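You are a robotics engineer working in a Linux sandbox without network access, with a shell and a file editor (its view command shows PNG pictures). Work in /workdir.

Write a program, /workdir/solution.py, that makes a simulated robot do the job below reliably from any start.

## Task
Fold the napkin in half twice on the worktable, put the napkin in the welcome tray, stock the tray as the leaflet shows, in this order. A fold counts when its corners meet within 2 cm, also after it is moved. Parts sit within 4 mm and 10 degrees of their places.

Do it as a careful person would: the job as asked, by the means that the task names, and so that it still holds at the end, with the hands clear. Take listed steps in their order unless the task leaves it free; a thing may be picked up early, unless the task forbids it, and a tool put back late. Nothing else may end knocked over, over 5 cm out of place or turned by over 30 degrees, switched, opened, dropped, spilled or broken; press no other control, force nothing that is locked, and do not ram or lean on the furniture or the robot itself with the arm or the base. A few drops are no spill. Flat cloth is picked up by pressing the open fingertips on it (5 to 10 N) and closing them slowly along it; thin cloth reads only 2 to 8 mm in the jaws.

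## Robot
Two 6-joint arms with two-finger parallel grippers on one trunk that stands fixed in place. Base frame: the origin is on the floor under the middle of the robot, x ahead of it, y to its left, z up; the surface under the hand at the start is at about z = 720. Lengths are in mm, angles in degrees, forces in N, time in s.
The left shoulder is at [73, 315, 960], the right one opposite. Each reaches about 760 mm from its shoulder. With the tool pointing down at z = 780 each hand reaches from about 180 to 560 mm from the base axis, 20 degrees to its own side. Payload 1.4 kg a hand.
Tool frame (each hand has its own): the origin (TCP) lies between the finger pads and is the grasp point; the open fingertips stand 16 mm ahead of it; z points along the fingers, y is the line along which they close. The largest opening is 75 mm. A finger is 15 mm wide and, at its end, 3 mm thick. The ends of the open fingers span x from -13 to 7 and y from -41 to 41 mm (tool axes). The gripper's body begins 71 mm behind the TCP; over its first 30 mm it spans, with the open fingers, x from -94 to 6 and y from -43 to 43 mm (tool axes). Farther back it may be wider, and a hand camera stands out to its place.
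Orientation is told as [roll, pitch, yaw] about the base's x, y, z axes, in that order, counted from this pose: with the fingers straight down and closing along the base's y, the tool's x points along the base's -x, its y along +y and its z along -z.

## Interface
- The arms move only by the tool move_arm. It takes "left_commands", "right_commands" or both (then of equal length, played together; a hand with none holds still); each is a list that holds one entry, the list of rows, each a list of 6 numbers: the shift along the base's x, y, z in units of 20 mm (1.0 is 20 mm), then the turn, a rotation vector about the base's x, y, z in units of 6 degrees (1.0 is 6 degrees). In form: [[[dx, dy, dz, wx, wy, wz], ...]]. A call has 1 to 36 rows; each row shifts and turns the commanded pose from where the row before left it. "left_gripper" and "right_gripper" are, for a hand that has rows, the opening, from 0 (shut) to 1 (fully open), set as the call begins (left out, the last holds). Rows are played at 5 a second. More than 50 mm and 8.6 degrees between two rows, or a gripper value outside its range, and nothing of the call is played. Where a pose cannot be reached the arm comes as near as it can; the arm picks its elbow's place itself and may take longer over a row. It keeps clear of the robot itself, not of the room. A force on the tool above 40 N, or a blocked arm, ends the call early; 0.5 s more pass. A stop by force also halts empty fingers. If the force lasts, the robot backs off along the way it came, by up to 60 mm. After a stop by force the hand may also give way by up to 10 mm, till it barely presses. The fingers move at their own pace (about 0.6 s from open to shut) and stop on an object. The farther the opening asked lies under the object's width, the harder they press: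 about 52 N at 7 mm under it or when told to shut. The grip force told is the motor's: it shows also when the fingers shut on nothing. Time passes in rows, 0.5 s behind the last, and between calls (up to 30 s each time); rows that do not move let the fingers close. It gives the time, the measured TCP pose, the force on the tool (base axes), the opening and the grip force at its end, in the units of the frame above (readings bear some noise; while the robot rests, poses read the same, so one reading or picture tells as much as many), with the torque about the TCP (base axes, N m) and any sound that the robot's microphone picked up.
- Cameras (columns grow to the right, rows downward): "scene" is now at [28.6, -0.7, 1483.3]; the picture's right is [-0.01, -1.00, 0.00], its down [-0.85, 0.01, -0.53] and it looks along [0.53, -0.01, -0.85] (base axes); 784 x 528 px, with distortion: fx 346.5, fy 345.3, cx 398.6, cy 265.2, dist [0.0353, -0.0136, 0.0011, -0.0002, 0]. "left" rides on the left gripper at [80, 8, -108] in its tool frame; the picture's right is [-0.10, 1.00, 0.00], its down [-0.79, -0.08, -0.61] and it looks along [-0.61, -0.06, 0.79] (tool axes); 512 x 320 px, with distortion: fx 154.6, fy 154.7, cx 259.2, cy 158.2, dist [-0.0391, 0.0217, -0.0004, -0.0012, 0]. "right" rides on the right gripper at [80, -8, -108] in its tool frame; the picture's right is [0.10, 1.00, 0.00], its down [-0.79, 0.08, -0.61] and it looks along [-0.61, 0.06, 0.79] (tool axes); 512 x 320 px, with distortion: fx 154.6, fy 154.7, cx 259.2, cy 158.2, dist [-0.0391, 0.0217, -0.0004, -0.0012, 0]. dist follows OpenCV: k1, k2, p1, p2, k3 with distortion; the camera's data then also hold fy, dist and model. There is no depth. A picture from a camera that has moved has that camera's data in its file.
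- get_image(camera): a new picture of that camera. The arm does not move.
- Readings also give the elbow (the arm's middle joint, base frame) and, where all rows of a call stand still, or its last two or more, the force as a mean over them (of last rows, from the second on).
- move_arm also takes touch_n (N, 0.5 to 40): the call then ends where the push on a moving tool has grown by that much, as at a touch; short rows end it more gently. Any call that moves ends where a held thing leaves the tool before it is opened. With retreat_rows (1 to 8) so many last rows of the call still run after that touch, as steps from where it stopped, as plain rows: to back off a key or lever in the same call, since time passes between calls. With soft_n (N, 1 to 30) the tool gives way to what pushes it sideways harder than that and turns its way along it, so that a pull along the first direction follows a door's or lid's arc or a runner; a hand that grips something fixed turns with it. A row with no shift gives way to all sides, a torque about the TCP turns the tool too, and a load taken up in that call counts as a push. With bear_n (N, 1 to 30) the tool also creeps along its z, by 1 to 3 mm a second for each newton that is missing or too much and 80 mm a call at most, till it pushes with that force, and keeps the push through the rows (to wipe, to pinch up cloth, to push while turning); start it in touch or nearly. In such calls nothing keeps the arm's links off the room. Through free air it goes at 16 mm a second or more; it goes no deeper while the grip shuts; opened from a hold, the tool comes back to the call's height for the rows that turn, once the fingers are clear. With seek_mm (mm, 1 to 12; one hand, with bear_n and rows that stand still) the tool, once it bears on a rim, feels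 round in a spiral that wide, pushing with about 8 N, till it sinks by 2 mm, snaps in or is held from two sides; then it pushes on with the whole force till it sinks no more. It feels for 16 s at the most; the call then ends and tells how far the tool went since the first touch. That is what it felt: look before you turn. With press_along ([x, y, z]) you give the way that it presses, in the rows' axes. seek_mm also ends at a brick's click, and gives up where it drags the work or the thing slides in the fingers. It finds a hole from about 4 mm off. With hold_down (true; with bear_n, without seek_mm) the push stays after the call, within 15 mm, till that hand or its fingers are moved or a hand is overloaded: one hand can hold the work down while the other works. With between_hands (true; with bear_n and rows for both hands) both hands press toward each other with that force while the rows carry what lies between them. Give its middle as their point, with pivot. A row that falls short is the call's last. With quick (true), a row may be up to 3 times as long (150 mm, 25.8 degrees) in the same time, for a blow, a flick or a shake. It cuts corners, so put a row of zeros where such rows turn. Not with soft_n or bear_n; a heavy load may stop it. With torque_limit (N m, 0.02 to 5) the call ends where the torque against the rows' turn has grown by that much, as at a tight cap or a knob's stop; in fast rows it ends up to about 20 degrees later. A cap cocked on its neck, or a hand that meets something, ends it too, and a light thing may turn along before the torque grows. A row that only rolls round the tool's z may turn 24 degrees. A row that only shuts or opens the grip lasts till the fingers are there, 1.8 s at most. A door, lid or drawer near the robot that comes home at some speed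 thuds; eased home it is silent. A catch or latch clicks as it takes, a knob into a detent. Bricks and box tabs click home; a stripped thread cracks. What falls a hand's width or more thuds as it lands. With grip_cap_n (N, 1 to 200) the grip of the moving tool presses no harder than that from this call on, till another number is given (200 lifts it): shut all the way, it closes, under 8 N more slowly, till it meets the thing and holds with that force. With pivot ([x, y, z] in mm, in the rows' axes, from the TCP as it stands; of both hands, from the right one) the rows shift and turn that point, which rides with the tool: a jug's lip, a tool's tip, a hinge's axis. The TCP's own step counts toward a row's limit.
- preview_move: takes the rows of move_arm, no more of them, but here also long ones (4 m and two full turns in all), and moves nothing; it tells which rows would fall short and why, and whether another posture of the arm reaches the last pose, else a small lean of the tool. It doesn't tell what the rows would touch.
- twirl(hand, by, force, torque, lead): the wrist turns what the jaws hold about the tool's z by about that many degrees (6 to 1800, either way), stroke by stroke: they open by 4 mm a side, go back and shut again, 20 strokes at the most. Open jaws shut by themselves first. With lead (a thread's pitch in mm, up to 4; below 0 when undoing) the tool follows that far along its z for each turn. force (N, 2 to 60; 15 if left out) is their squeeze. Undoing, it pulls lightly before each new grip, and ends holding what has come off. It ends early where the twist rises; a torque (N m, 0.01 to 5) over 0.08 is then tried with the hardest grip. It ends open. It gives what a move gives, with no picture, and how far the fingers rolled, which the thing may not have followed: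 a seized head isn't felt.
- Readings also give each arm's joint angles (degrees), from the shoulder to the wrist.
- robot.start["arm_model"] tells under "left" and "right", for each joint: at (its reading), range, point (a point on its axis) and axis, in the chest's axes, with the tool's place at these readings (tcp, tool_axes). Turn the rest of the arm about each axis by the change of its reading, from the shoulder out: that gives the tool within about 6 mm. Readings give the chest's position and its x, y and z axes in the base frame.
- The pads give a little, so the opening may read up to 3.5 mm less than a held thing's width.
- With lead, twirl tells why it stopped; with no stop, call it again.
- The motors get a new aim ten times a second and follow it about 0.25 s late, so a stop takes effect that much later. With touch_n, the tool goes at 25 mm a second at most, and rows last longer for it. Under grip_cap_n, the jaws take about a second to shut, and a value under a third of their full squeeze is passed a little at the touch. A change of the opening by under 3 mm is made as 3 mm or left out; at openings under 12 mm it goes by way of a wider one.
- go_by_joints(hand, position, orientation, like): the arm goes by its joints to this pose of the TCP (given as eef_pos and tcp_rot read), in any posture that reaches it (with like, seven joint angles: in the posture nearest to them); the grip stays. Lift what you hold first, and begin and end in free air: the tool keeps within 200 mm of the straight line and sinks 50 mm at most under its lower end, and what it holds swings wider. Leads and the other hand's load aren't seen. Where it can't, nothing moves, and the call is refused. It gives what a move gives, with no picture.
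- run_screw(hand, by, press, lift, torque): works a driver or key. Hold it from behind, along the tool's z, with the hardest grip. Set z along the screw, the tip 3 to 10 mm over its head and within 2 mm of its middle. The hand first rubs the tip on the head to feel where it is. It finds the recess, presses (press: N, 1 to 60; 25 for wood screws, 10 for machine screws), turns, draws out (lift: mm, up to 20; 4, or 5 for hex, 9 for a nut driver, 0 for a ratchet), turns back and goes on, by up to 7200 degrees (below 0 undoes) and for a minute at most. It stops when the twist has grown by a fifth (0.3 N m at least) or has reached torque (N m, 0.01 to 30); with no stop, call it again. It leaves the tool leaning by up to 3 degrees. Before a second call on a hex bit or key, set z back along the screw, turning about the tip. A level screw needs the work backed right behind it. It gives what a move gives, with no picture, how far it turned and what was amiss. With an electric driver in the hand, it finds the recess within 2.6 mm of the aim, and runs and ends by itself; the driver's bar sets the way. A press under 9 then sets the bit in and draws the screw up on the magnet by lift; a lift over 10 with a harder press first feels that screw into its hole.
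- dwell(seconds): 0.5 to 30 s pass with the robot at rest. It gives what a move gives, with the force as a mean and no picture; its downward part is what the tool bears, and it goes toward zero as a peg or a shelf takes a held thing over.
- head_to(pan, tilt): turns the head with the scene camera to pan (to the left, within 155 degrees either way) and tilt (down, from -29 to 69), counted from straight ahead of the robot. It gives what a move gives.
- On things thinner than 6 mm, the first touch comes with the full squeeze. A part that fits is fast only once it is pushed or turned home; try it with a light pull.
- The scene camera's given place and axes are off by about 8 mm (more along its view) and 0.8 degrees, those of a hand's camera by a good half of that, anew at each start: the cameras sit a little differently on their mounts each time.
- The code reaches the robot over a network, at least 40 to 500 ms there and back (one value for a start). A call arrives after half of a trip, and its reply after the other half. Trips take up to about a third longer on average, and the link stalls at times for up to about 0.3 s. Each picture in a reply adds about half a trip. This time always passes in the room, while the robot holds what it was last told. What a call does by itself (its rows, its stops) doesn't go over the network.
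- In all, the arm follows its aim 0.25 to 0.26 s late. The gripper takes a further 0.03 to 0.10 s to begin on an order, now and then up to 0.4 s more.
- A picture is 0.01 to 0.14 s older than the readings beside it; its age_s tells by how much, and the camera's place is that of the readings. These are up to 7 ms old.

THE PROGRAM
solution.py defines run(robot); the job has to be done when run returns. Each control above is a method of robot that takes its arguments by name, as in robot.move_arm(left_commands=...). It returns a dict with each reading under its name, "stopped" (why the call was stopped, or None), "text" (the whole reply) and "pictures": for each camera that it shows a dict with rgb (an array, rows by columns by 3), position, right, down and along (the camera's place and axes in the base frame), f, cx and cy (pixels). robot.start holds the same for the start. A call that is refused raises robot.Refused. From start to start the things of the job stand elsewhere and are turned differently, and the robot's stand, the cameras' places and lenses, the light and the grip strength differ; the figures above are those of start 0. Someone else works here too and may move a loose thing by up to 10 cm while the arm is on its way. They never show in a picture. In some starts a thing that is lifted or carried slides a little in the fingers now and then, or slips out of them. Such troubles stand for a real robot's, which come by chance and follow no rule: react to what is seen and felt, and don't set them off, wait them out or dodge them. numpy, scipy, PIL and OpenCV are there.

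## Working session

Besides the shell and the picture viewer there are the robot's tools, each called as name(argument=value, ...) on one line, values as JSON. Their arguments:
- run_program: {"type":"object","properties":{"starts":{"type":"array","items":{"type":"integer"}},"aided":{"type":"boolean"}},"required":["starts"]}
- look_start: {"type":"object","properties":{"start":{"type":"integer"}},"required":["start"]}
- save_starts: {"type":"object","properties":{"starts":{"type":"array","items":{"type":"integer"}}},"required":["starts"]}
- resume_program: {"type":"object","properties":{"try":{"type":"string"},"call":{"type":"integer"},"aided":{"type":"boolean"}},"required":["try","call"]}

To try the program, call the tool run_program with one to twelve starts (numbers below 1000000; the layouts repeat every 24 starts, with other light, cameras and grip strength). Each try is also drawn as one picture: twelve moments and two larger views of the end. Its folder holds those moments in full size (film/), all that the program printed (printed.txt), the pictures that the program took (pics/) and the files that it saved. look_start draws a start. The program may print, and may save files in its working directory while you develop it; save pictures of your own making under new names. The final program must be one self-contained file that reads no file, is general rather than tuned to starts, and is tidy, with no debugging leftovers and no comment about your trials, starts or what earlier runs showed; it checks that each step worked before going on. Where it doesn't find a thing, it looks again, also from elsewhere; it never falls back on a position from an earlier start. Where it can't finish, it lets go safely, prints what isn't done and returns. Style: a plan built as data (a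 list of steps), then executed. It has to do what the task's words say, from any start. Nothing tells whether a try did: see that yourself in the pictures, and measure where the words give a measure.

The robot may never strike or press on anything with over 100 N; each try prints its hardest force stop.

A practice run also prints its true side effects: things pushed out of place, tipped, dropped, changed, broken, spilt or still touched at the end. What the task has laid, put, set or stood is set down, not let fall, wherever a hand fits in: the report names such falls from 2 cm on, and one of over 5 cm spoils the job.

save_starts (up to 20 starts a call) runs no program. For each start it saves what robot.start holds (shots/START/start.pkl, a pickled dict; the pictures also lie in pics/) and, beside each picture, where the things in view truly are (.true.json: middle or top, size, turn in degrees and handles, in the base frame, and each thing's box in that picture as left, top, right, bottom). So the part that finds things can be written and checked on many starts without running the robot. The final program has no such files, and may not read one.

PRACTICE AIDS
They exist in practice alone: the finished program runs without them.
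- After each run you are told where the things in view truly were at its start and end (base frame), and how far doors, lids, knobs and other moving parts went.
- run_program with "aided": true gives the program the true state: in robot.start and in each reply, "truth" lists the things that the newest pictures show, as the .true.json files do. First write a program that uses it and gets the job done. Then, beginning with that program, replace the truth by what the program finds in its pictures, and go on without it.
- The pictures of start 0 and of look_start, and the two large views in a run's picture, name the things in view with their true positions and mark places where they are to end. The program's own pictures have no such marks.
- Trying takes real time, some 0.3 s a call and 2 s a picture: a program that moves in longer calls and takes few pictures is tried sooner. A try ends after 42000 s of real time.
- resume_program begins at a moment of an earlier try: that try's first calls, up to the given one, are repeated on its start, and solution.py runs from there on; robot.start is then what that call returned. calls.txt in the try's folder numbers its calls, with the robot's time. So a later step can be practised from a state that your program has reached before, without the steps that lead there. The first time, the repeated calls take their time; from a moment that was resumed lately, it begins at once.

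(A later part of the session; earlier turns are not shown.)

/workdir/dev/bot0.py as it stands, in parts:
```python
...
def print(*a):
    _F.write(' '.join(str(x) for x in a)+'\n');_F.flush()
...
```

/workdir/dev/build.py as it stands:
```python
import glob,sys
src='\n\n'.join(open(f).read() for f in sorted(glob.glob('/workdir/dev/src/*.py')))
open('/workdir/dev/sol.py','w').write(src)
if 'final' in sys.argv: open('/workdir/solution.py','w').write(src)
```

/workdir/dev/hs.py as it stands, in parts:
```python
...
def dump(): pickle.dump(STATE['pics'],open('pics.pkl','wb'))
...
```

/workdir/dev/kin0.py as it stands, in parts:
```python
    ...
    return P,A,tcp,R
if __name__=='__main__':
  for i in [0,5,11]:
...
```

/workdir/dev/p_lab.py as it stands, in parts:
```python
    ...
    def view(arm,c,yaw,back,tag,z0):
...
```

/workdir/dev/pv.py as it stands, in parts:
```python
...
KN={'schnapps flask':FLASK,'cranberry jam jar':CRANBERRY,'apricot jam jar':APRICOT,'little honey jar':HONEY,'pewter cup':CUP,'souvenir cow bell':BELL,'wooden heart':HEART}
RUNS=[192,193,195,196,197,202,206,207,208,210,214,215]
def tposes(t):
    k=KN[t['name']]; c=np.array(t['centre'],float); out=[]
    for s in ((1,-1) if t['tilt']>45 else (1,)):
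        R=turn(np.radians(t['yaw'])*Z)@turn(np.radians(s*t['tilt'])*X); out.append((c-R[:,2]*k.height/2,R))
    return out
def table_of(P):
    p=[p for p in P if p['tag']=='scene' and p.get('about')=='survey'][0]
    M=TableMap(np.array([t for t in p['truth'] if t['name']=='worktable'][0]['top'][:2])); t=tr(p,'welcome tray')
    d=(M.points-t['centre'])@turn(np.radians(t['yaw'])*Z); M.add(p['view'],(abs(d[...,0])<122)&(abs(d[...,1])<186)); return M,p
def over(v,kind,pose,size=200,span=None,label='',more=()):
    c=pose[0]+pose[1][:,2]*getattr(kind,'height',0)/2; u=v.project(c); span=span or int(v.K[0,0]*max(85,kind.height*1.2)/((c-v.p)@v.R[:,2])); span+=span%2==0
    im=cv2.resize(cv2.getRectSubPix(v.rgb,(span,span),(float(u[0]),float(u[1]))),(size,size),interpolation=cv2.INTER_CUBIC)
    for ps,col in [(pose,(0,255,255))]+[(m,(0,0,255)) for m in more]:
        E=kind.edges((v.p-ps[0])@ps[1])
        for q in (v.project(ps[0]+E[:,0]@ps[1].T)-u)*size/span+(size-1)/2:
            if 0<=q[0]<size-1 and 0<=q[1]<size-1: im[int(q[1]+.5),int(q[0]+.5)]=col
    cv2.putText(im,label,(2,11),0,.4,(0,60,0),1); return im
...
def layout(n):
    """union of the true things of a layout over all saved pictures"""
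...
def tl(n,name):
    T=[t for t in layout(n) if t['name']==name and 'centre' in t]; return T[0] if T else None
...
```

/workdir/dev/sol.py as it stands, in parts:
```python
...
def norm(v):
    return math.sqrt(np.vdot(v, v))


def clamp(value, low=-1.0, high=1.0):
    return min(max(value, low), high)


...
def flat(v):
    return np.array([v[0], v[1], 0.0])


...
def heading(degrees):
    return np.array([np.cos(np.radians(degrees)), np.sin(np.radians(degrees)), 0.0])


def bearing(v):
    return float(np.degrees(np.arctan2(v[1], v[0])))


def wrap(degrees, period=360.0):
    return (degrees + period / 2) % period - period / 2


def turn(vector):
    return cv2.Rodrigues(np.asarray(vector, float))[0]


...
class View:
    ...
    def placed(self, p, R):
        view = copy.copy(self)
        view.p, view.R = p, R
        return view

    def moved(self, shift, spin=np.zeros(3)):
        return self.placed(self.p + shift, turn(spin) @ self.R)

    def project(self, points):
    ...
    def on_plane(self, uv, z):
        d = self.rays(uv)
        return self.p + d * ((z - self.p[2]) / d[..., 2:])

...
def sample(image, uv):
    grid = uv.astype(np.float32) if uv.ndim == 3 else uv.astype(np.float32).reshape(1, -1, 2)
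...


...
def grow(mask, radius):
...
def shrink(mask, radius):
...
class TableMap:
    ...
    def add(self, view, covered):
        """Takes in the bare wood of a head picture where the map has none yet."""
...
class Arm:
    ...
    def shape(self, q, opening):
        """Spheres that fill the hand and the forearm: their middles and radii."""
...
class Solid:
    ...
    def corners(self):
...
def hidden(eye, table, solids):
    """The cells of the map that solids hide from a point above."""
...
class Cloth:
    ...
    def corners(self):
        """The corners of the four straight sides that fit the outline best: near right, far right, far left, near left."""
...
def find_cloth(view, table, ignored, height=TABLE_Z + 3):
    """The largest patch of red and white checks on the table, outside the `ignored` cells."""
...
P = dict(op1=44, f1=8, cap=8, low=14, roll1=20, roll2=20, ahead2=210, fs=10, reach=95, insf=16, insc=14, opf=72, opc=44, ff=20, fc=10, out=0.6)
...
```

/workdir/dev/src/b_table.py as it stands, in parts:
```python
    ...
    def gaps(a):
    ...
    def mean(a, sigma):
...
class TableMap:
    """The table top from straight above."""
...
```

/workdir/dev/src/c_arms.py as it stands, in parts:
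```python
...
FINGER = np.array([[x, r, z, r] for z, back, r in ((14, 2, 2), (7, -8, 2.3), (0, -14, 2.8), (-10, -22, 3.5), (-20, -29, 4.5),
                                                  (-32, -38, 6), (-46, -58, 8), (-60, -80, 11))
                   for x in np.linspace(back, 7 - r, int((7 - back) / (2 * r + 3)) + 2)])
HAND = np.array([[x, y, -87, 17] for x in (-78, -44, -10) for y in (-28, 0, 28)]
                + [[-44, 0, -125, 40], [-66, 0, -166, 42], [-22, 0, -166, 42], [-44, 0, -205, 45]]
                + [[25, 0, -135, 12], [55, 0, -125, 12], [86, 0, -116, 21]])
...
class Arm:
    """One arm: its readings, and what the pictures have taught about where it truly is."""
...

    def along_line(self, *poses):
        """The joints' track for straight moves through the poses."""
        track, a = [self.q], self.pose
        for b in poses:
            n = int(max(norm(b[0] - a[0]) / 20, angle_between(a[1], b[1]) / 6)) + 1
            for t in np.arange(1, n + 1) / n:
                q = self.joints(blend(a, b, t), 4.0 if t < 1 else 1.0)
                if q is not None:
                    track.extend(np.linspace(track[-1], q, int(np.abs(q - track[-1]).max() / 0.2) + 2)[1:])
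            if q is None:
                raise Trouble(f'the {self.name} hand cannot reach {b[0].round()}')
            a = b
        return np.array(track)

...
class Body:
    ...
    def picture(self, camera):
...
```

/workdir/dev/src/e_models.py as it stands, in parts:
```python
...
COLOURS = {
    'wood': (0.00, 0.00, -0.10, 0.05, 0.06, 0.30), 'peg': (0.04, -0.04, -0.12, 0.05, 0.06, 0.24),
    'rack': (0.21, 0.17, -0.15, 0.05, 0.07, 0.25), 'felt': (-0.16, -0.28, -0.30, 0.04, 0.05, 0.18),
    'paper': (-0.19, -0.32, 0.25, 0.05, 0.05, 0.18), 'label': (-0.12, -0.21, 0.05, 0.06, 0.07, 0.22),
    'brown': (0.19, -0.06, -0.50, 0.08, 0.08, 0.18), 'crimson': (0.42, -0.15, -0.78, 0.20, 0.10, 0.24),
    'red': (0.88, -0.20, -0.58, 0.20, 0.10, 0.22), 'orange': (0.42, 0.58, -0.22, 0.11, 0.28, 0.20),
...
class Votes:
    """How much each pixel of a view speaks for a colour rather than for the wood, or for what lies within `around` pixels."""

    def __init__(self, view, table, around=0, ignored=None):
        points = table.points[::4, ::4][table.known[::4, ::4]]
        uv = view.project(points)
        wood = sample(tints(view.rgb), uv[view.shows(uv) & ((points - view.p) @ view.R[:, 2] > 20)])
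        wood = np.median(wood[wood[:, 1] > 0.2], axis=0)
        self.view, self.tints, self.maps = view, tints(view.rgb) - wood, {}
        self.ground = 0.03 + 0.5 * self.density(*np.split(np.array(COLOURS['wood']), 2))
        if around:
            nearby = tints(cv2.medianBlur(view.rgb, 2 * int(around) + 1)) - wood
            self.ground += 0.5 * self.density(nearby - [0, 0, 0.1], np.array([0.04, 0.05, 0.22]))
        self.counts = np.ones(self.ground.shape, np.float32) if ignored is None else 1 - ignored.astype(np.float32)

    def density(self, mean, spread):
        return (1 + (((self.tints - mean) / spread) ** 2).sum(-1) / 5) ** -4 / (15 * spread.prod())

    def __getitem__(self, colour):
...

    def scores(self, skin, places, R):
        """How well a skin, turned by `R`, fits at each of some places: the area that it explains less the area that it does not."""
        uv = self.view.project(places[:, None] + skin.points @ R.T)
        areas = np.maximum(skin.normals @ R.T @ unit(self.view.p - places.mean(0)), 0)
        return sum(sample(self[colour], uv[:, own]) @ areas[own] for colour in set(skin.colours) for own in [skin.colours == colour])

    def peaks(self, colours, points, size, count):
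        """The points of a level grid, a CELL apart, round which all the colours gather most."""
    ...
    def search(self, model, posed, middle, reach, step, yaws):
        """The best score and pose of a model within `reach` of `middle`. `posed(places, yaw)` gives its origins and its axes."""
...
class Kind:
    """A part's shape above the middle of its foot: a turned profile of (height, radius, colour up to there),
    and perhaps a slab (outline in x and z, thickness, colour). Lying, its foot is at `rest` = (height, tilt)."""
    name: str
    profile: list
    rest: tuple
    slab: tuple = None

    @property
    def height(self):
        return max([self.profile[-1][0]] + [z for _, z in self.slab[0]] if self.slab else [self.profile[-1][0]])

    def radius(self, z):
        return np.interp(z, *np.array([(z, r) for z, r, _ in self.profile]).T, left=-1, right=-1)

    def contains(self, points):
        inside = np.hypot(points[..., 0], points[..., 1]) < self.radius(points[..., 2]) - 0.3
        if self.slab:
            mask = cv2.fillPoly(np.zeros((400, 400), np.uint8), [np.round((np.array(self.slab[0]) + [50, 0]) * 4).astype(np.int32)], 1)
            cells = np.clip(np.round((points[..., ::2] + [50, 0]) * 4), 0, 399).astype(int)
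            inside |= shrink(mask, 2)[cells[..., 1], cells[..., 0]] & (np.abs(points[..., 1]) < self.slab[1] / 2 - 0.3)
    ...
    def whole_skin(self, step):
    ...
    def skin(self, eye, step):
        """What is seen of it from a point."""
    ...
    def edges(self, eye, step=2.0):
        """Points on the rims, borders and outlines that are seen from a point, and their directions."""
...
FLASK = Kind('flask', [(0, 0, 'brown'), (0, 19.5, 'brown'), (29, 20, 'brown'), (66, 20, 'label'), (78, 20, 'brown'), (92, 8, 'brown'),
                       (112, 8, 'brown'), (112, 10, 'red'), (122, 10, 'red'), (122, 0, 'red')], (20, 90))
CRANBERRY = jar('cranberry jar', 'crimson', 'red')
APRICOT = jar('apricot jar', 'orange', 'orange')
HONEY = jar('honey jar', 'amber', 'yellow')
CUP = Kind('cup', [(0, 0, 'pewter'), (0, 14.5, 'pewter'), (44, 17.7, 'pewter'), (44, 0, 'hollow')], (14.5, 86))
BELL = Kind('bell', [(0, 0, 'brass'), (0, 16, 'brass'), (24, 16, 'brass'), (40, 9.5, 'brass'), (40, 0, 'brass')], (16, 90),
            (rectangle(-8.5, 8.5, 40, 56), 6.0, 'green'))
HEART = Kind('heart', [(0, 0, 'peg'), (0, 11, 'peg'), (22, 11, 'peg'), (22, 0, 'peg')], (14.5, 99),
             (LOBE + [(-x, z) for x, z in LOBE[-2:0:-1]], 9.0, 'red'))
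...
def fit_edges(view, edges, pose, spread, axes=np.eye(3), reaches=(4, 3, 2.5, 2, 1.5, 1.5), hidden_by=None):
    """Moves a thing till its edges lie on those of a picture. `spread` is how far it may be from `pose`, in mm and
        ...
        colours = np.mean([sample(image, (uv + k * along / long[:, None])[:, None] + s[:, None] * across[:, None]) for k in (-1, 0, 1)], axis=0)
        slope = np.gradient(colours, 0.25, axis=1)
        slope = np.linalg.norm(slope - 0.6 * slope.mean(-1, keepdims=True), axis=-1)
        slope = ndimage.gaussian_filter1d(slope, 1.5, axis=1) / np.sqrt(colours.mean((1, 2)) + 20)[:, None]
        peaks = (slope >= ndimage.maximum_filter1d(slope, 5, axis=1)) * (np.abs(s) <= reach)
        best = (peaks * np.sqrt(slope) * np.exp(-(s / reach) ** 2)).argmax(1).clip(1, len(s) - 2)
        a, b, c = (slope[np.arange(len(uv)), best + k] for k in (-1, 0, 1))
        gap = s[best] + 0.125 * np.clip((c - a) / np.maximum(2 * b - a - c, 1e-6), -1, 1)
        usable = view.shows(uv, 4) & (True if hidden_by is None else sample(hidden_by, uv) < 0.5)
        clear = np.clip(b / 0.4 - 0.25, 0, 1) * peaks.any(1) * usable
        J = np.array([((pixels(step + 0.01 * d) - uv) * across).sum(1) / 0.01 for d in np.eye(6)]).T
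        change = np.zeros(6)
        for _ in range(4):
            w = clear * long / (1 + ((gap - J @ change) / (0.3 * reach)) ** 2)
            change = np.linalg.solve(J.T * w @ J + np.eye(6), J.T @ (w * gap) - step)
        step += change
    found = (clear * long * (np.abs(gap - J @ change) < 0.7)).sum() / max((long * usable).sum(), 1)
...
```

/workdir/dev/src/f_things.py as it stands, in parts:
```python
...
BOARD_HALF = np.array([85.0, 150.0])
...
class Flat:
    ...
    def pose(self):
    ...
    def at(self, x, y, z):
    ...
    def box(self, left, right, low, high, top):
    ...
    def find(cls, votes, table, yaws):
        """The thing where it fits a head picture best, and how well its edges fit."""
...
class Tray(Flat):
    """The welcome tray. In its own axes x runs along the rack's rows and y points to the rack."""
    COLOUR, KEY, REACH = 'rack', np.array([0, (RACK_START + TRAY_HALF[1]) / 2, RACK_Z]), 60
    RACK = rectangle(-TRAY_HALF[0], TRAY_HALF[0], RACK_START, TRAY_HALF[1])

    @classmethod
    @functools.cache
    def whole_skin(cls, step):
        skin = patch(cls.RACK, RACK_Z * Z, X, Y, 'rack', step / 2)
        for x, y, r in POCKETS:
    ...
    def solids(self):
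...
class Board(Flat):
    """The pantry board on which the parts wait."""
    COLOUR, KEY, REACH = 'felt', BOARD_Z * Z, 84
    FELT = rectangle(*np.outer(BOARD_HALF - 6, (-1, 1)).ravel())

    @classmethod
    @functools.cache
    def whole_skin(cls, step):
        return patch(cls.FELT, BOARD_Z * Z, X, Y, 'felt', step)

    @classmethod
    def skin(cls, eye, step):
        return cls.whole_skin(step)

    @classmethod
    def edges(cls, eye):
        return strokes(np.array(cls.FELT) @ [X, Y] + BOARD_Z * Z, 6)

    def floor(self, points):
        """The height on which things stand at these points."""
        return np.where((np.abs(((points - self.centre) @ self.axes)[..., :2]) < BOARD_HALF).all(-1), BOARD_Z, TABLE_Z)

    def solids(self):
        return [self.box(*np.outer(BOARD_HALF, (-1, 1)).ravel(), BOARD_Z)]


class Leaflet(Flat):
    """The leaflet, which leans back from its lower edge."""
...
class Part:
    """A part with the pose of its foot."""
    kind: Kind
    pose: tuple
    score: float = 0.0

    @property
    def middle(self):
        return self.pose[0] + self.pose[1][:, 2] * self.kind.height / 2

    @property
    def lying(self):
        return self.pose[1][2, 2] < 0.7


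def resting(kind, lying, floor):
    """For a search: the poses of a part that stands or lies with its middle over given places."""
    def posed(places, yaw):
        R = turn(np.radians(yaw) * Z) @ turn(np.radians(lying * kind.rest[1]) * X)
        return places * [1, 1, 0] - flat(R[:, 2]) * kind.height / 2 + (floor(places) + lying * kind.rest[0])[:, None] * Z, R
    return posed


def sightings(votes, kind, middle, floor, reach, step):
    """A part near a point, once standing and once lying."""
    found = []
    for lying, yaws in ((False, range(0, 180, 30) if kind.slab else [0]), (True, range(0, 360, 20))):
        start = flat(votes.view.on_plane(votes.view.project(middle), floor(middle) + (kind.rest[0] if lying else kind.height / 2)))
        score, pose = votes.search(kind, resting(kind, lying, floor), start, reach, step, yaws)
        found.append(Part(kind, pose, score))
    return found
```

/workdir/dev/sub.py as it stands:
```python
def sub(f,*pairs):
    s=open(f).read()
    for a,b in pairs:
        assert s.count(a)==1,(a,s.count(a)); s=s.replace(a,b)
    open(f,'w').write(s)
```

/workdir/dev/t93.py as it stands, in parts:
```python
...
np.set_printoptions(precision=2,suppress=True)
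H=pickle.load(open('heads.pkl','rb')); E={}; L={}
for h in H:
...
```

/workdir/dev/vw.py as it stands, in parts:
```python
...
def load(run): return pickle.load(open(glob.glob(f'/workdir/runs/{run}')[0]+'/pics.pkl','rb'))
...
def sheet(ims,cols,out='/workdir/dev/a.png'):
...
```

```bash
cd /workdir/dev; cat >> src/f_things.py <<'E'


def silhouette(view, solids):
    """The pixels that solids cover."""
    mask = np.zeros(view.rgb.shape[:2], np.uint8)
    for solid in solids:
        cv2.fillConvexPoly(mask, cv2.convexHull(np.round(view.project(solid.corners())).astype(np.int32)), 1)
    return mask > 0


def find_parts(votes, table, floor, kinds):
    """The best sighting for each of the kinds in a head picture, so that no two claim the same spot."""
    points = np.pad(table.points, ((12, 0), (0, 0), (0, 0)), 'reflect', reflect_type='odd') + 26 * Z
    choices = [part for kind in set(kinds) for peak in votes.peaks(kind.colours, points, 6 + kind.height / 6, 3 + 3 * kinds.count(kind))
               for part in sightings(votes, kind, peak, floor, 6 * (2 + kind.height // 40), 6)]
    found, wanted = [], list(kinds)
    while wanted:
        choices = [part for part in choices if part.kind in wanted]
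        if not choices:
            break
        best = max(choices, key=lambda part: part.score)
        found.append(best)
        wanted.remove(best.kind)
        votes = votes.without(best.pixels(votes.view))
        choices = [part.scored(votes) if norm(part.middle - best.middle) < 130 else part for part in choices]
    return found
E
python - <<'E'
from sub import sub
sub('src/f_things.py',("""        return self.pose[1][2, 2] < 0.7
""","""        return self.pose[1][2, 2] < 0.7

    def seen_from(self, view):
        return (view.p - self.pose[0]) @ self.pose[1]

    def pixels(self, view):
        points = self.pose[0] + self.kind.whole_skin(3.0).points @ self.pose[1].T
        return cv2.fillConvexPoly(np.zeros(view.rgb.shape[:2], np.uint8), cv2.convexHull(np.round(view.project(points)).astype(np.int32)), 1) > 0

    def scored(self, votes):
        return replace(self, score=votes.scores(self.kind.skin(self.seen_from(votes.view), 3.0), self.pose[0][None], self.pose[1])[0])
"""))
sub('src/e_models.py',("""    def scores(self, skin""","""    def without(self, pixels):
        \"\"\"The votes with these pixels, which are explained, counting against everything.\"\"\"
        rest = copy.copy(self)
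        rest.maps = {colour: np.where(np.pad(pixels[1:-1, 1:-1], 1), np.minimum(votes, -0.1), votes) for colour, votes in self.maps.items()}
        return rest

    def scores(self, skin"""),("""    def radius(self, z):""","""    @property
    def colours(self):
        return {colour for _, _, colour in self.profile + [self.slab] * bool(self.slab)} - {'peg'}

    def radius(self, z):"""))
E
python build.py; cat > t95.py <<'E'
from pv import *
import time
from multiprocessing import Pool
np.set_printoptions(precision=1,suppress=True)
KINDS=[FLASK,CRANBERRY,APRICOT,HONEY,HEART,BELL,CUP,CUP]
def one(h):
    r=h['n']; v=h['view']; M=TableMap(h['mid']); M.add(v,np.zeros_like(M.known)); t0=time.time()
    lf,f=Leaflet.find(Votes(v,M),M,range(-122,-57,8)); t=tl(r,'pantry board'); B=Board(np.array(t['centre']),t['yaw']); t=tl(r,'welcome tray'); T=Tray(np.array(t['centre']),t['yaw'])
    ig=silhouette(v,[T.box(-114,114,-178,178,748)]); sheet_=silhouette(v,[replace(lf.solids()[0],half=np.array([210,148,1.]),centre=lf.at(*lf.KEY))])
    c=find_cloth(v,M,sample(sheet_.astype('f4'),v.project(M.points))>0); m=np.zeros(ig.shape,np.uint8); cv2.fillPoly(m,[np.round(v.project(c.outline)).astype(np.int32)],1)
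    V=Votes(v,M,22,ig|shrink(sheet_,1)|grow(m,2)); F=find_parts(V,M,B.floor,KINDS); out=[]
    for p in F:
        TT=[t for t in layout(r) if KN.get(t['name']) is p.kind]; t=min(TT,key=lambda t:norm(t['centre']-p.middle))
        a=min(np.degrees(np.arccos(clamp(q[1][:,2]@p.pose[1][:,2]))) for q in tposes(t))
        yw=wrap(bearing(p.pose[1][:,0])-t['yaw'],180) if p.kind.slab and t['tilt']<45 else 0
        out.append(dict(n=r,kind=p.kind.name,e=p.middle-t['centre'],a=a,yw=yw,tilt=t['tilt'],ly=p.lying,score=p.score,pose=p.pose,sign=np.argmax([q[1][:,2]@p.pose[1][:,2] for q in tposes(t)]),time=time.time()-t0,im=over(v,p.kind,p.pose,150,51,f"{r} {p.kind.name[:5]} {p.score:.0f}",tposes(t)[:1])))
    return out
if __name__=='__main__':
    H=pickle.load(open('heads.pkl','rb'))
    with Pool(2) as P: O=sum(P.map(one,H),[])
    bad=[o for o in O if norm(o['e'])>9 or o['a']>25]
    print(len(O),len(bad),O[0]['time'])
    for o in bad[:30]: print(o['n'],o['n']%24,o['kind'],o['e'],round(o['a']),o['tilt'],o['ly'],round(o['score']))
    for k in {o['kind'] for o in O}:
      for ly in (0,1):
        G=[o for o in O if o['kind']==k and o['ly']==ly and not any(o is b for b in bad)]
        if G: print(k,ly,len(G),np.mean([o['e'] for o in G],0),np.std([o['e'] for o in G],0),np.percentile([o['a'] for o in G],[50,100]),np.percentile([abs(o['yw']) for o in G],[50,100]),np.percentile([o['score'] for o in G],[0,50]),'sign',np.mean([o['sign'] for o in G]).round(2))
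    if bad: sheet([o['im'] for o in bad[:40]],10)
E
OMP_NUM_THREADS=1 python t95.py
```

```text
480 189 2.462986946105957
192 0 cup [547.7 106.6 -15. ] 86 0 True 1584
192 0 cup [534.2 161.5 -15. ] 86 0 True 1567
192 0 bell [ 648.7 -633.1  -21. ] 90 0 True 796
193 1 cup [660.7 137.6 -15. ] 86 0 True 1559
193 1 cup [ 660.8 -940.6  -15. ] 86 0 True 1503
193 1 honey jar [ 4.7  3.1 -9. ] 0 0 False 1353
193 1 bell [ 651.7 -526.2  -21. ] 90 0 True 805
193 1 heart [  5.7  -1.5 -20.2] 99 0 True 565
195 3 cup [581.8 130.5 -15. ] 86 0 True 1581
195 3 cup [580.3 194.  -15. ] 86 0 True 1571
195 3 bell [ 665.2 -522.3  -21. ] 90 0 True 865
196 4 cup [486.2  49.6   0. ] 62 86 True 1574
196 4 cup [474.2 113.1   0. ] 13 86 True 1541
196 4 honey jar [29.3 -8.7 -4. ] 90 0 True 1084
196 4 bell [ 666.  -555.5  -21. ] 90 0 True 872
196 4 heart [ 10.1  13.  -29.2] 99 0 True 778
197 5 cup [596.9 135.5 -15. ] 86 0 True 1565
197 5 cup [ 594.  -949.8  -15. ] 86 0 True 1508
202 10 cup [424.1 160.9   0. ] 10 86 True 1583
202 10 cup [413.6 219.4   0. ] 90 86 True 1578
202 10 bell [ 818.9 -687.1    0. ] 40 90 True 658
206 14 cup [509.8  44.5   0. ] 15 86 True 1575
206 14 cup [  513.4 -1034.      0. ] 10 86 True 1504
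206 14 bell [ 769.9 -603.1  -21. ] 90 0 True 833
207 15 cup [574.3  97.7 -15. ] 86 0 True 1517
207 15 cup [ 577.4 -981.5  -15. ] 86 0 True 1493
207 15 honey jar [29.2 -3.8 -4. ] 90 0 True 1178
208 16 cup [657.6 128.6 -15. ] 86 0 True 1578
208 16 cup [655.1 191.1 -15. ] 86 0 True 1557
208 16 bell [ 662.1 -516.8  -21. ] 90 0 True 739
honey jar 0 44 [-0.8 -0.5  0. ] [1.3 1.  0. ] [0. 0.] [0. 0.] [ 906.8 1102.2] sign 0.0
honey jar 1 6 [-0.4 -1.5  0.2] [1.2 0.2 0.4] [1.  6.7] [0. 0.] [1411.9 1663.1] sign 1.0
bell 0 11 [-0.3 -0.2  0. ] [1.6 0.4 0. ] [0. 0.] [ 5.5 13. ] [631.5 690.4] sign 0.0
bell 1 3 [-1.6 -2.2  0. ] [0.2 0.  0. ] [0. 0.] [0. 0.] [ 908.4 1014.9] sign 1.0
heart 0 27 [0.1 0.1 0. ] [1.5 0.7 0. ] [0. 0.] [2.  4.5] [360.2 608.9] sign 0.0
heart 1 25 [-1.  -0.8 -0.2] [0.9 1.2 0. ] [2. 4.] [0. 0.] [536.4 675.5] sign 0.48
cranberry jar 0 35 [-1.4 -0.5  0. ] [1.3 0.8 0. ] [0. 0.] [0. 0.] [1188.8 1447.3] sign 0.0
cranberry jar 1 25 [ 0.1 -0.5  0. ] [1.8 0.9 0. ] [1. 3.] [0. 0.] [1363.5 1484.1] sign 0.28
flask 0 22 [-2.6 -1.2  0. ] [1.6 1.5 0. ] [0. 0.] [0. 0.] [1506.1 1941.1] sign 0.0
flask 1 35 [-1.6 -2.1  0. ] [1.4 0.5 0. ] [1. 2.] [0. 0.] [2543.7 3081.4] sign 0.69
apricot jar 0 38 [-0.5 -0.2  0. ] [1.3 0.9 0. ] [0. 0.] [0. 0.] [ 862.4 1037.6] sign 0.0
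apricot jar 1 20 [-1.  -1.4  0.2] [1.2 1.6 0.4] [ 2.  17.3] [0. 0.] [1157.1 1437.9] sign 0.3
```

```bash
cd /workdir/dev; python - <<'E'
from sub import sub
sub('src/f_things.py',("points = np.pad(table.points, ((12, 0), (0, 0), (0, 0)), 'reflect', reflect_type='odd') + 26 * Z","points = table.points[:300, 20:-10] + [-20, 0, 26]"))
E
python build.py; OMP_NUM_THREADS=1 python t95.py | head -31
```

```text
480 121 2.3740973472595215
192 0 cup [ 13.3 -49.9  -6. ] 86 0 True 995
192 0 cup [ 3.6 -5.1 -6. ] 86 0 True 845
193 1 honey jar [ 4.7  3.1 -9. ] 0 0 False 1353
193 1 cup [-23.  -2.  -6.] 86 0 True 838
193 1 cup [30.9 11.4 -6. ] 86 0 True 837
193 1 heart [  5.7  -1.5 -20.2] 99 0 True 565
195 3 cup [  58.3 -103.1   -6. ] 86 0 True 1445
195 3 cup [73.3 -4.3 -6. ] 86 0 True 1003
196 4 cup [  40.  -190.4    9. ] 71 86 True 1463
196 4 cup [-184.3  -88.1    9. ] 1 86 True 1195
196 4 heart [ 10.1  13.  -29.2] 99 0 True 778
197 5 cup [34.1 12.8 -6. ] 86 0 True 839
202 10 cup [-124.   -86.8    9. ] 30 86 True 1303
202 10 cup [ 1.6  0.2 -6. ] 86 0 True 740
206 14 cup [ 132.6 -108.5   -6. ] 86 0 True 1410
206 14 cup [ 4.2  2.9 -6. ] 86 0 True 729
207 15 cup [  66.1 -134.4   -6. ] 86 0 True 1431
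207 15 cup [25.7 22.4 -6. ] 86 0 True 1047
208 16 cup [ 135.1 -100.1   -6. ] 86 0 True 1222
208 16 cup [ 5.8 -3.9 -6. ] 86 0 True 804
210 18 cup [-46.7 -56.1  -6. ] 86 0 True 1392
210 18 cup [  9.6   8.2 -15. ] 86 0 True 929
214 22 cup [-96.8 -27.4  -6. ] 86 0 True 839
214 22 cup [  52.  -106.3   -6. ] 86 0 True 740
215 23 cup [  53.3 -104.8   -6. ] 86 0 True 1182
215 23 cup [ 1.3 -0.3 -6. ] 86 0 True 966
216 0 cup [ 6.6 -4.5 -6. ] 86 0 True 1013
216 0 cup [ 16.3 -49.9  -6. ] 86 0 True 793
217 1 honey jar [ 5.2  3.  -9. ] 0 0 False 1273
217 1 cup [-22.5  -2.5  -6. ] 86 0 True 966
```

View /workdir/dev/a.png

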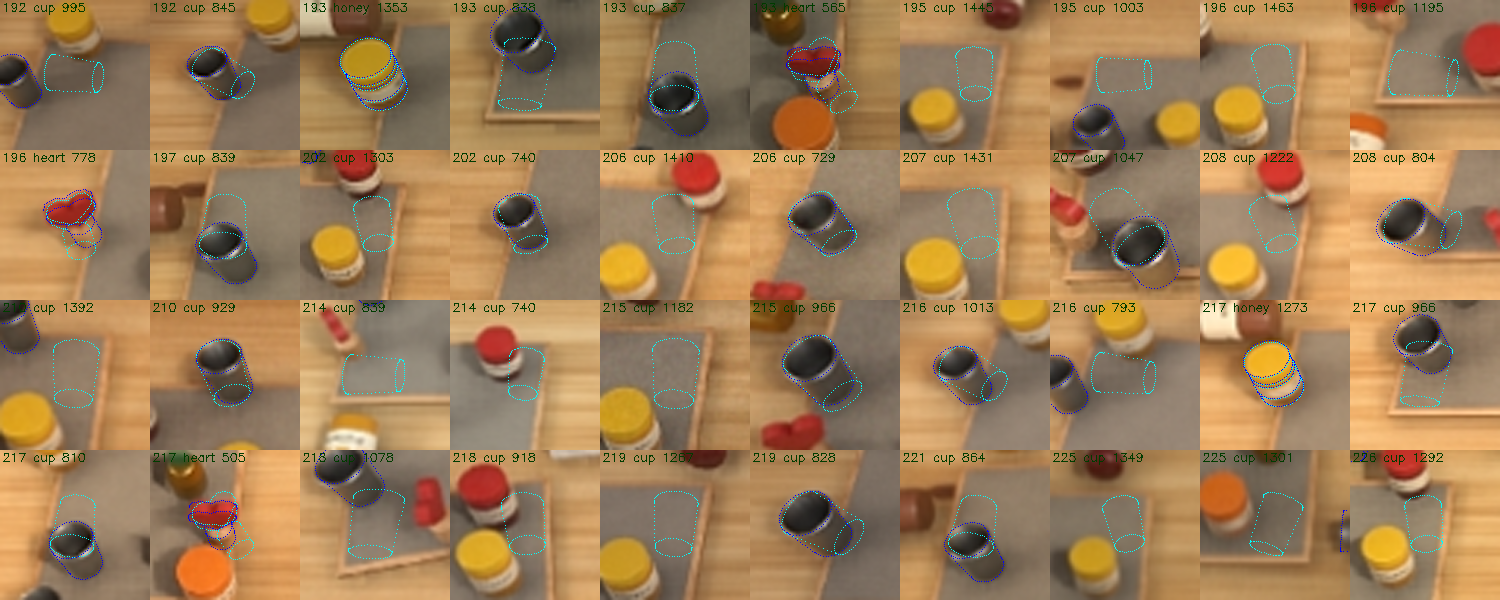

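```bash
cd /workdir/dev; python - <<'E'
from sub import sub
sub('src/e_models.py',("def __init__(self, view, table, around=0, ignored=None):","def __init__(self, view, table, around=0, ignored=None, felt=False):"),
("""            self.ground += 0.5 * self.density(nearby - [0, 0, 0.1], np.array([0.04, 0.05, 0.22]))
""","""            self.ground += 0.5 * self.density(nearby - [0, 0, 0.1], np.array([0.04, 0.05, 0.22]))
        self.ground += 0.5 * felt * self.density(*np.split(np.array(COLOURS['felt']), 2))
"""))
sub('src/f_things.py',("< BOARD_HALF).all(-1)","< BOARD_HALF + 8).all(-1)"),("""        found.append(Part(kind, pose, score))
""","""        part = Part(kind, pose)
        _, part.fit = fit_edges(votes.view, kind.edges(part.seen_from(votes.view)), pose, np.array([2, 2, 0.1, 0.1, 0.1, 3]), reaches=(1.5, 1.5))
        found.append(part.scored(votes))
"""),("    score: float = 0.0\n","    fit: float = 1.0\n    score: float = 0.0\n"),
("return replace(self, score=votes.scores(self.kind.skin(self.seen_from(votes.view), 3.0), self.pose[0][None], self.pose[1])[0])",
"""area = votes.scores(self.kind.skin(self.seen_from(votes.view), 3.0), self.pose[0][None], self.pose[1])[0]
        return replace(self, score=area * self.fit)"""))
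E
python build.py; sed -i 's/grow(m,2)); F=/grow(m,2),grow(silhouette(v,B.solids()),1)); F=/; s/score=p.score,/score=p.score,fit=p.fit,/; s/,round(o\[.score.\]))/,round(o["score"]),round(o["fit"],2))/' t95.py;  OMP_NUM_THREADS=1 python t95.py
```

```text
480 13 3.453444719314575
206 14 cup [10.6  6.2  6. ] 86 86 False 190 0.4
207 15 cup [ 308.5 -255.7  -15. ] 86 0 True 187 0.38
230 14 cup [9.7 7.3 6. ] 86 86 False 158 0.34
480 0 cup [ 8.4 -2.  -6. ] 86 0 True 293 0.41
514 10 cup [ 6.8 -1.9  0. ] 55 86 True 54 0.27
525 21 cup [2.4 4.5 0. ] 42 86 True 175 0.34
567 15 cup [10.7 21.4 -6. ] 86 0 True 239 0.49
628 4 cup [0.4 3.2 0. ] 29 86 True 291 0.44
634 10 cup [   7.9 -162.3    0. ] 70 86 True 65 0.61
662 14 cup [11.7  7.7  6. ] 86 86 False 164 0.4
665 17 apricot jar [17.4 18.3  0. ] 99 19 True -68 0.2
724 4 cup [0.2 4.6 0. ] 34 86 True 252 0.48
734 14 cup [11.7  7.2  6. ] 86 86 False 170 0.35
flask 0 25 [-2.7 -1.   0. ] [1.6 1.3 0. ] [0. 0.] [0. 0.] [1097.4 1416.4] sign 0.0
flask 1 35 [-1.6 -2.1  0. ] [1.4 0.5 0. ] [1. 2.] [0. 0.] [1942.8 2282.2] sign 0.69
bell 0 52 [-0.2 -0.2  0. ] [1.3 1.  0. ] [0. 0.] [ 7.5 24.5] [268.4 410.7] sign 0.0
bell 1 8 [-1.4 -1.8  0. ] [0.7 0.7 0. ] [0. 5.] [0. 0.] [321.9 415. ] sign 0.38
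heart 0 35 [-0.4 -0.   0. ] [1.7 0.7 0. ] [0. 0.] [2.  7.5] [281.5 474.8] sign 0.0
heart 1 25 [-1.  -0.8 -0.2] [0.9 1.2 0. ] [2. 4.] [0. 0.] [330.3 441.5] sign 0.48
cup 0 86 [-1.1 -1.6  0. ] [1.8 1.3 0. ] [0. 0.] [0. 0.] [166.6 307.3] sign 0.0
cup 1 22 [0.5 1.7 0. ] [2.3 1.9 0. ] [12.  22.9] [0. 0.] [111.1 269. ] sign 0.68
honey jar 0 54 [-1.  -0.6  0. ] [1.3 0.9 0. ] [0. 0.] [0. 0.] [580.7 839. ] sign 0.0
honey jar 1 6 [-0.3 -1.5  0.2] [1.  0.2 0.4] [1.  3.2] [0. 0.] [ 779.2 1177.4] sign 1.0
cranberry jar 0 35 [-1.4 -0.3  0. ] [1.2 0.9 0. ] [0. 0.] [0. 0.] [692.  889.1] sign 0.0
cranberry jar 1 25 [ 0.1 -0.5  0. ] [1.8 0.9 0. ] [1. 3.] [0. 0.] [ 974.5 1116. ] sign 0.28
apricot jar 0 39 [-0.7 -0.2 -0.1] [1.5 1.  0.8] [ 0. 19.] [0. 0.] [155.3 782.2] sign 0.0
apricot jar 1 20 [-0.8 -1.4  0.2] [1.3 1.5 0.4] [ 2.  17.3] [0. 0.] [ 742.6 1055.2] sign 0.25
```

View /workdir/dev/a.png

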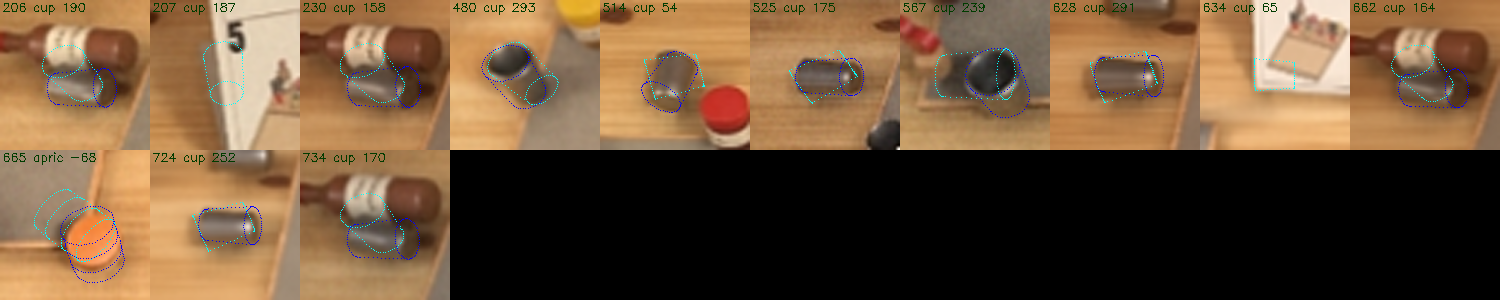

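```bash
cd /workdir/dev; python - <<'E'
from sub import sub
sub('src/e_models.py',("""        return (1 + (((self.tints - mean) / spread) ** 2).sum(-1) / 5) ** -4 / (15 * spread.prod())
""","""        gaps = (self.tints - mean) / spread
        gaps[..., 0] *= np.where((gaps[..., 0] < 0) & (self.view.rgb[..., 0] > 245), 0.4, 1)
        return (1 + (gaps ** 2).sum(-1) / 5) ** -4 / (15 * spread.prod())
"""))
sub('src/c_arms.py',("""    def along_line(self""","""    def own_pixels(self):
        \"\"\"Where the hand shows in its camera's picture.\"\"\"
        camera, fingers = self.camera.moved(self.mount), FINGER + [0, self.opening / 2, 0, 0]
        mask = np.zeros(camera.rgb.shape[:2], np.uint8)
        for spheres in (fingers, fingers * [1, -1, 1, 1], HAND[:9]):
            points = spheres[:, None, :3] + spheres[:, None, 3:] * np.vstack([np.eye(3), -np.eye(3)])
            cv2.fillConvexPoly(mask, cv2.convexHull(np.round(camera.project(points.reshape(-1, 3))).astype(np.int32)), 1)
        return mask > 0

    def along_line(self"""))
s=open('src/f_things.py').read()
a=s.index('def sightings'); b=s.index('def silhouette')
s=s[:a]+'''def sightings(votes, kind, middle, floor, reach, step, loose=1.0):
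    """A part near a point, once standing and once lying. With `loose` its edges may move it farther."""
    view, found = votes.view, []
    for lying, yaws in ((False, range(0, 180, 30) if kind.slab else [0]), (True, range(0, 360, 20))):
        start = flat(view.on_plane(view.project(middle), floor(middle) + (kind.rest[0] if lying else kind.height / 2)))
        part = Part(kind, votes.search(kind, resting(kind, lying, floor), start, reach, step, yaws)[1])
        found.append(part.fitted(view, np.array([2, 2, 0.1, 0.1, 0.1, 3]) * loose, reaches=(1.5, 1.5)).scored(votes))
    return found


def close_sighting(votes, kind, middle, floor, hand):
    """A part near a point in a hand's picture, in which the pixels `hand` are hidden."""
    view, found = votes.view, []
    for part in sightings(votes, kind, middle, floor, 20, 4):
        middle, (_, R) = part.middle, part.pose
        tries = [part.pose]
        if part.lying:
            spins = [turn(np.radians(a) * Z) for a in (-20, 20, 160, 180, 200)]
            tries += [resting(kind, True, floor)(middle[None], bearing((spin @ R)[:, 0])) for spin in spins]
        for p, R in tries:
            guess = Part(kind, (p.ravel(), R))
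            for spread in ([4, 4, 0.5, 1, 1, 10], [2, 2, 2, 4, 4, 4]):
                guess = guess.fitted(view, np.array(spread), reaches=(4, 3, 2, 1.5), hidden_by=hand)
                found.append(guess.scored(votes))
    return max(found, key=lambda part: part.score * part.fit ** 2 * (1 - 0.5 * part.pose[1][2, 2] * math.hypot(*part.pose[1][2, :2])))


'''+s[b:]
s=s.replace('''    def scored(self, votes):''','''    def fitted(self, view, spread, **options):
        pose, fit = fit_edges(view, self.kind.edges(self.seen_from(view)), self.pose, spread, **options)
        return replace(self, pose=pose, fit=fit)

    def scored(self, votes):''').replace("sightings(votes, kind, middle, floor, reach, step, loose=1.0)","sightings(votes, kind, middle, floor, reach, step)").replace(" With `loose` its edges may move it farther.","").replace(" * loose,",",")
open('src/f_things.py','w').write(s)
sub('src/e_models.py',("sample(hidden_by, uv) < 0.5","sample(hidden_by.astype(np.float32), uv) < 0.5"))
E
python build.py; sed -i 's/ig|shrink(sheet_,1)|/ig|grow(silhouette(v,lf.solids()),1)|/' t95.py; cat > t96.py <<'E'
from pv import *
import time
from multiprocessing import Pool
np.set_printoptions(precision=1,suppress=True)
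def one(r):
  P=load(f'040_start{r}'); M,S=table_of(P); out=[]; np.random.seed(r)
  arm=Arm('left',pickle.load(open(f'/workdir/shots/{r%24}/start.pkl','rb'))); t=tl(r,'pantry board'); B=Board(np.array(t['centre'])+[0,-4,0],t['yaw'])
  for p in P:
    a=p.get('about')
    if a not in KN: continue
    T=[t for t in p['truth'] if t['name']==a and 'centre' in t]
    t=min(T,key=lambda t:norm(np.array(t['centre'])-p['pose'][0])); k=KN[a]; v=p['view']; t0=time.time()
    arm.camera=v.placed(p['pose'][1].T@(v.p-p['pose'][0]),p['pose'][1].T@v.R); hand=arm.own_pixels()
    V=Votes(v,M,45,hand,grow(silhouette(v,B.solids()),2)); c=np.array(t['centre'])*[1,.989,1]
    q=close_sighting(V,k,c+np.r_[np.random.uniform(-12,12,2),0],B.floor,hand)
    ang=min(np.degrees(np.arccos(clamp(x[1][:,2]@q.pose[1][:,2]))) for x in tposes(t)); yw=wrap(bearing(q.pose[1][:,0])-t['yaw'],180) if k.slab and t['tilt']<45 else 0
    no=close_sighting(V,k,c+70*heading(np.random.uniform(0,360)),B.floor,hand)
    out.append(dict(r=r,kind=k.name,ly=t['tilt']>45,e=q.middle-c,a=ang,yw=yw,fit=q.fit,score=q.score,no=no.score*no.fit,time=time.time()-t0,v=v,pose=q.pose,hand=hand,im=over(v,k,q.pose,126,label=f"{r} {q.fit:.2f} {q.score:.0f}")))
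  return out
if __name__=='__main__':
    with Pool(2) as P: O=sum(P.map(one,RUNS),[])
    pickle.dump(O,open('fits2.pkl','wb'))
    bad=[o for o in O if norm(o['e'])>6.5 or o['a']>8]; print(len(bad),O[0]['time'])
    for o in bad: print(o['r'],o['kind'],o['ly'],o['e'],round(o['a']),round(o['fit'],2))
    for k in sorted({o['kind'] for o in O}):
      for ly in (0,1):
        G=[o for o in O if o['kind']==k and o['ly']==ly and not any(o is b for b in bad)]
        if G: print(k,ly,len(G),np.mean([o['e'] for o in G],0),np.std([o['e'] for o in G],0),'ang',np.percentile([o['a'] for o in G],[50,100]),'yaw',np.percentile([abs(o['yw']) for o in G],[50,100]),'fit',np.percentile([100*o['fit'] for o in G],[0,50]),'sc',np.percentile([o['score']*o['fit'] for o in G],[0,50]).round(),'no',round(max(o['no'] for o in G)))
    O.sort(key=lambda o:o['kind']); sheet([o['im'] for o in O],12)
E
OMP_NUM_THREADS=1 python t96.py
```

```text
8 0.3536074161529541
197 apricot jar True [ 4.  -0.8 -3.5] 19 0.88
202 cup True [14.4 -4.4  6. ] 86 0.16
206 cup True [34.1 15.4  0.8] 79 0.44
207 cup False [ 14.6 -35.3  -6.2] 87 0.37
208 cup False [ 23.  -20.8  -5.9] 87 0.24
214 cranberry jar False [17.1 -3.2  1. ] 2 0.79
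214 flask True [17.1 -2.   2.3] 2 0.65
215 apricot jar False [ 4.5  7.2 -2.6] 0 0.76
apricot jar 0 7 [ 3.4 -0.9 -2.7] [1.6 1.  0.5] ang [0.9 1.6] yaw [0. 0.] fit [82.2 85.3] sc [538. 800.] no 9
apricot jar 1 3 [ 2.7 -0.7 -3.1] [0.8 0.9 0.4] ang [1.5 2.9] yaw [0. 0.] fit [79.9 86. ] sc [ 933. 1258.] no -12
bell 0 10 [ 1.3 -0.8 -0.7] [1.9 0.9 0.3] ang [2.9 3.8] yaw [3.8 9.2] fit [54.2 67.1] sc [122. 238.] no 15
bell 1 2 [ 1.5 -0.9 -1.9] [0.3 0.4 1. ] ang [0.5 0.5] yaw [0. 0.] fit [66.1 71.3] sc [406. 478.] no -6
cranberry jar 0 7 [ 0.6 -1.6 -2.9] [0.9 0.7 0.5] ang [0.6 1.6] yaw [0. 0.] fit [71.6 73.5] sc [418. 605.] no 0
cranberry jar 1 4 [ 0.7 -1.5 -3.2] [0.5 0.9 0.3] ang [2.5 3. ] yaw [0. 0.] fit [70.2 77.4] sc [739. 916.] no -2
cup 0 17 [ 2.  -1.  -2.3] [1.6 1.1 0.6] ang [2.3 4.9] yaw [0. 0.] fit [45.5 54.5] sc [ 63. 143.] no 103
cup 1 3 [-0.6 -1.4 -1.9] [1.3 1.  0.6] ang [5.8 6.4] yaw [0. 0.] fit [69.4 78.8] sc [ 67. 241.] no 65
flask 0 4 [-1.7 -0.8 -1.4] [2.1 0.6 0.3] ang [1.8 2. ] yaw [0. 0.] fit [77.3 78.5] sc [648. 867.] no -6
flask 1 7 [ 1.3 -0.2 -2.8] [1.7 1.  0.4] ang [1.2 2. ] yaw [0. 0.] fit [61.3 64.1] sc [ 995. 1154.] no 211
heart 0 8 [ 2.1 -1.4 -0.3] [1.8 1.1 0.3] ang [1.1 1.4] yaw [0.5 1.1] fit [68.1 81.1] sc [142. 394.] no 21
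heart 1 4 [ 2.3 -0.7 -2.2] [1.1 0.6 1.2] ang [3.1 5.6] yaw [0. 0.] fit [62.2 65.3] sc [259. 294.] no -2
honey jar 0 10 [ 0.6 -1.  -2.3] [1.4 1.2 0.6] ang [1.9 4.2] yaw [0. 0.] fit [63.4 78.6] sc [369. 670.] no 2
honey jar 1 2 [ 0.  -0.7 -2.5] [0.6 0.5 0.3] ang [1.9 2.7] yaw [0. 0.] fit [56.8 68.4] sc [531. 784.] no -4
```

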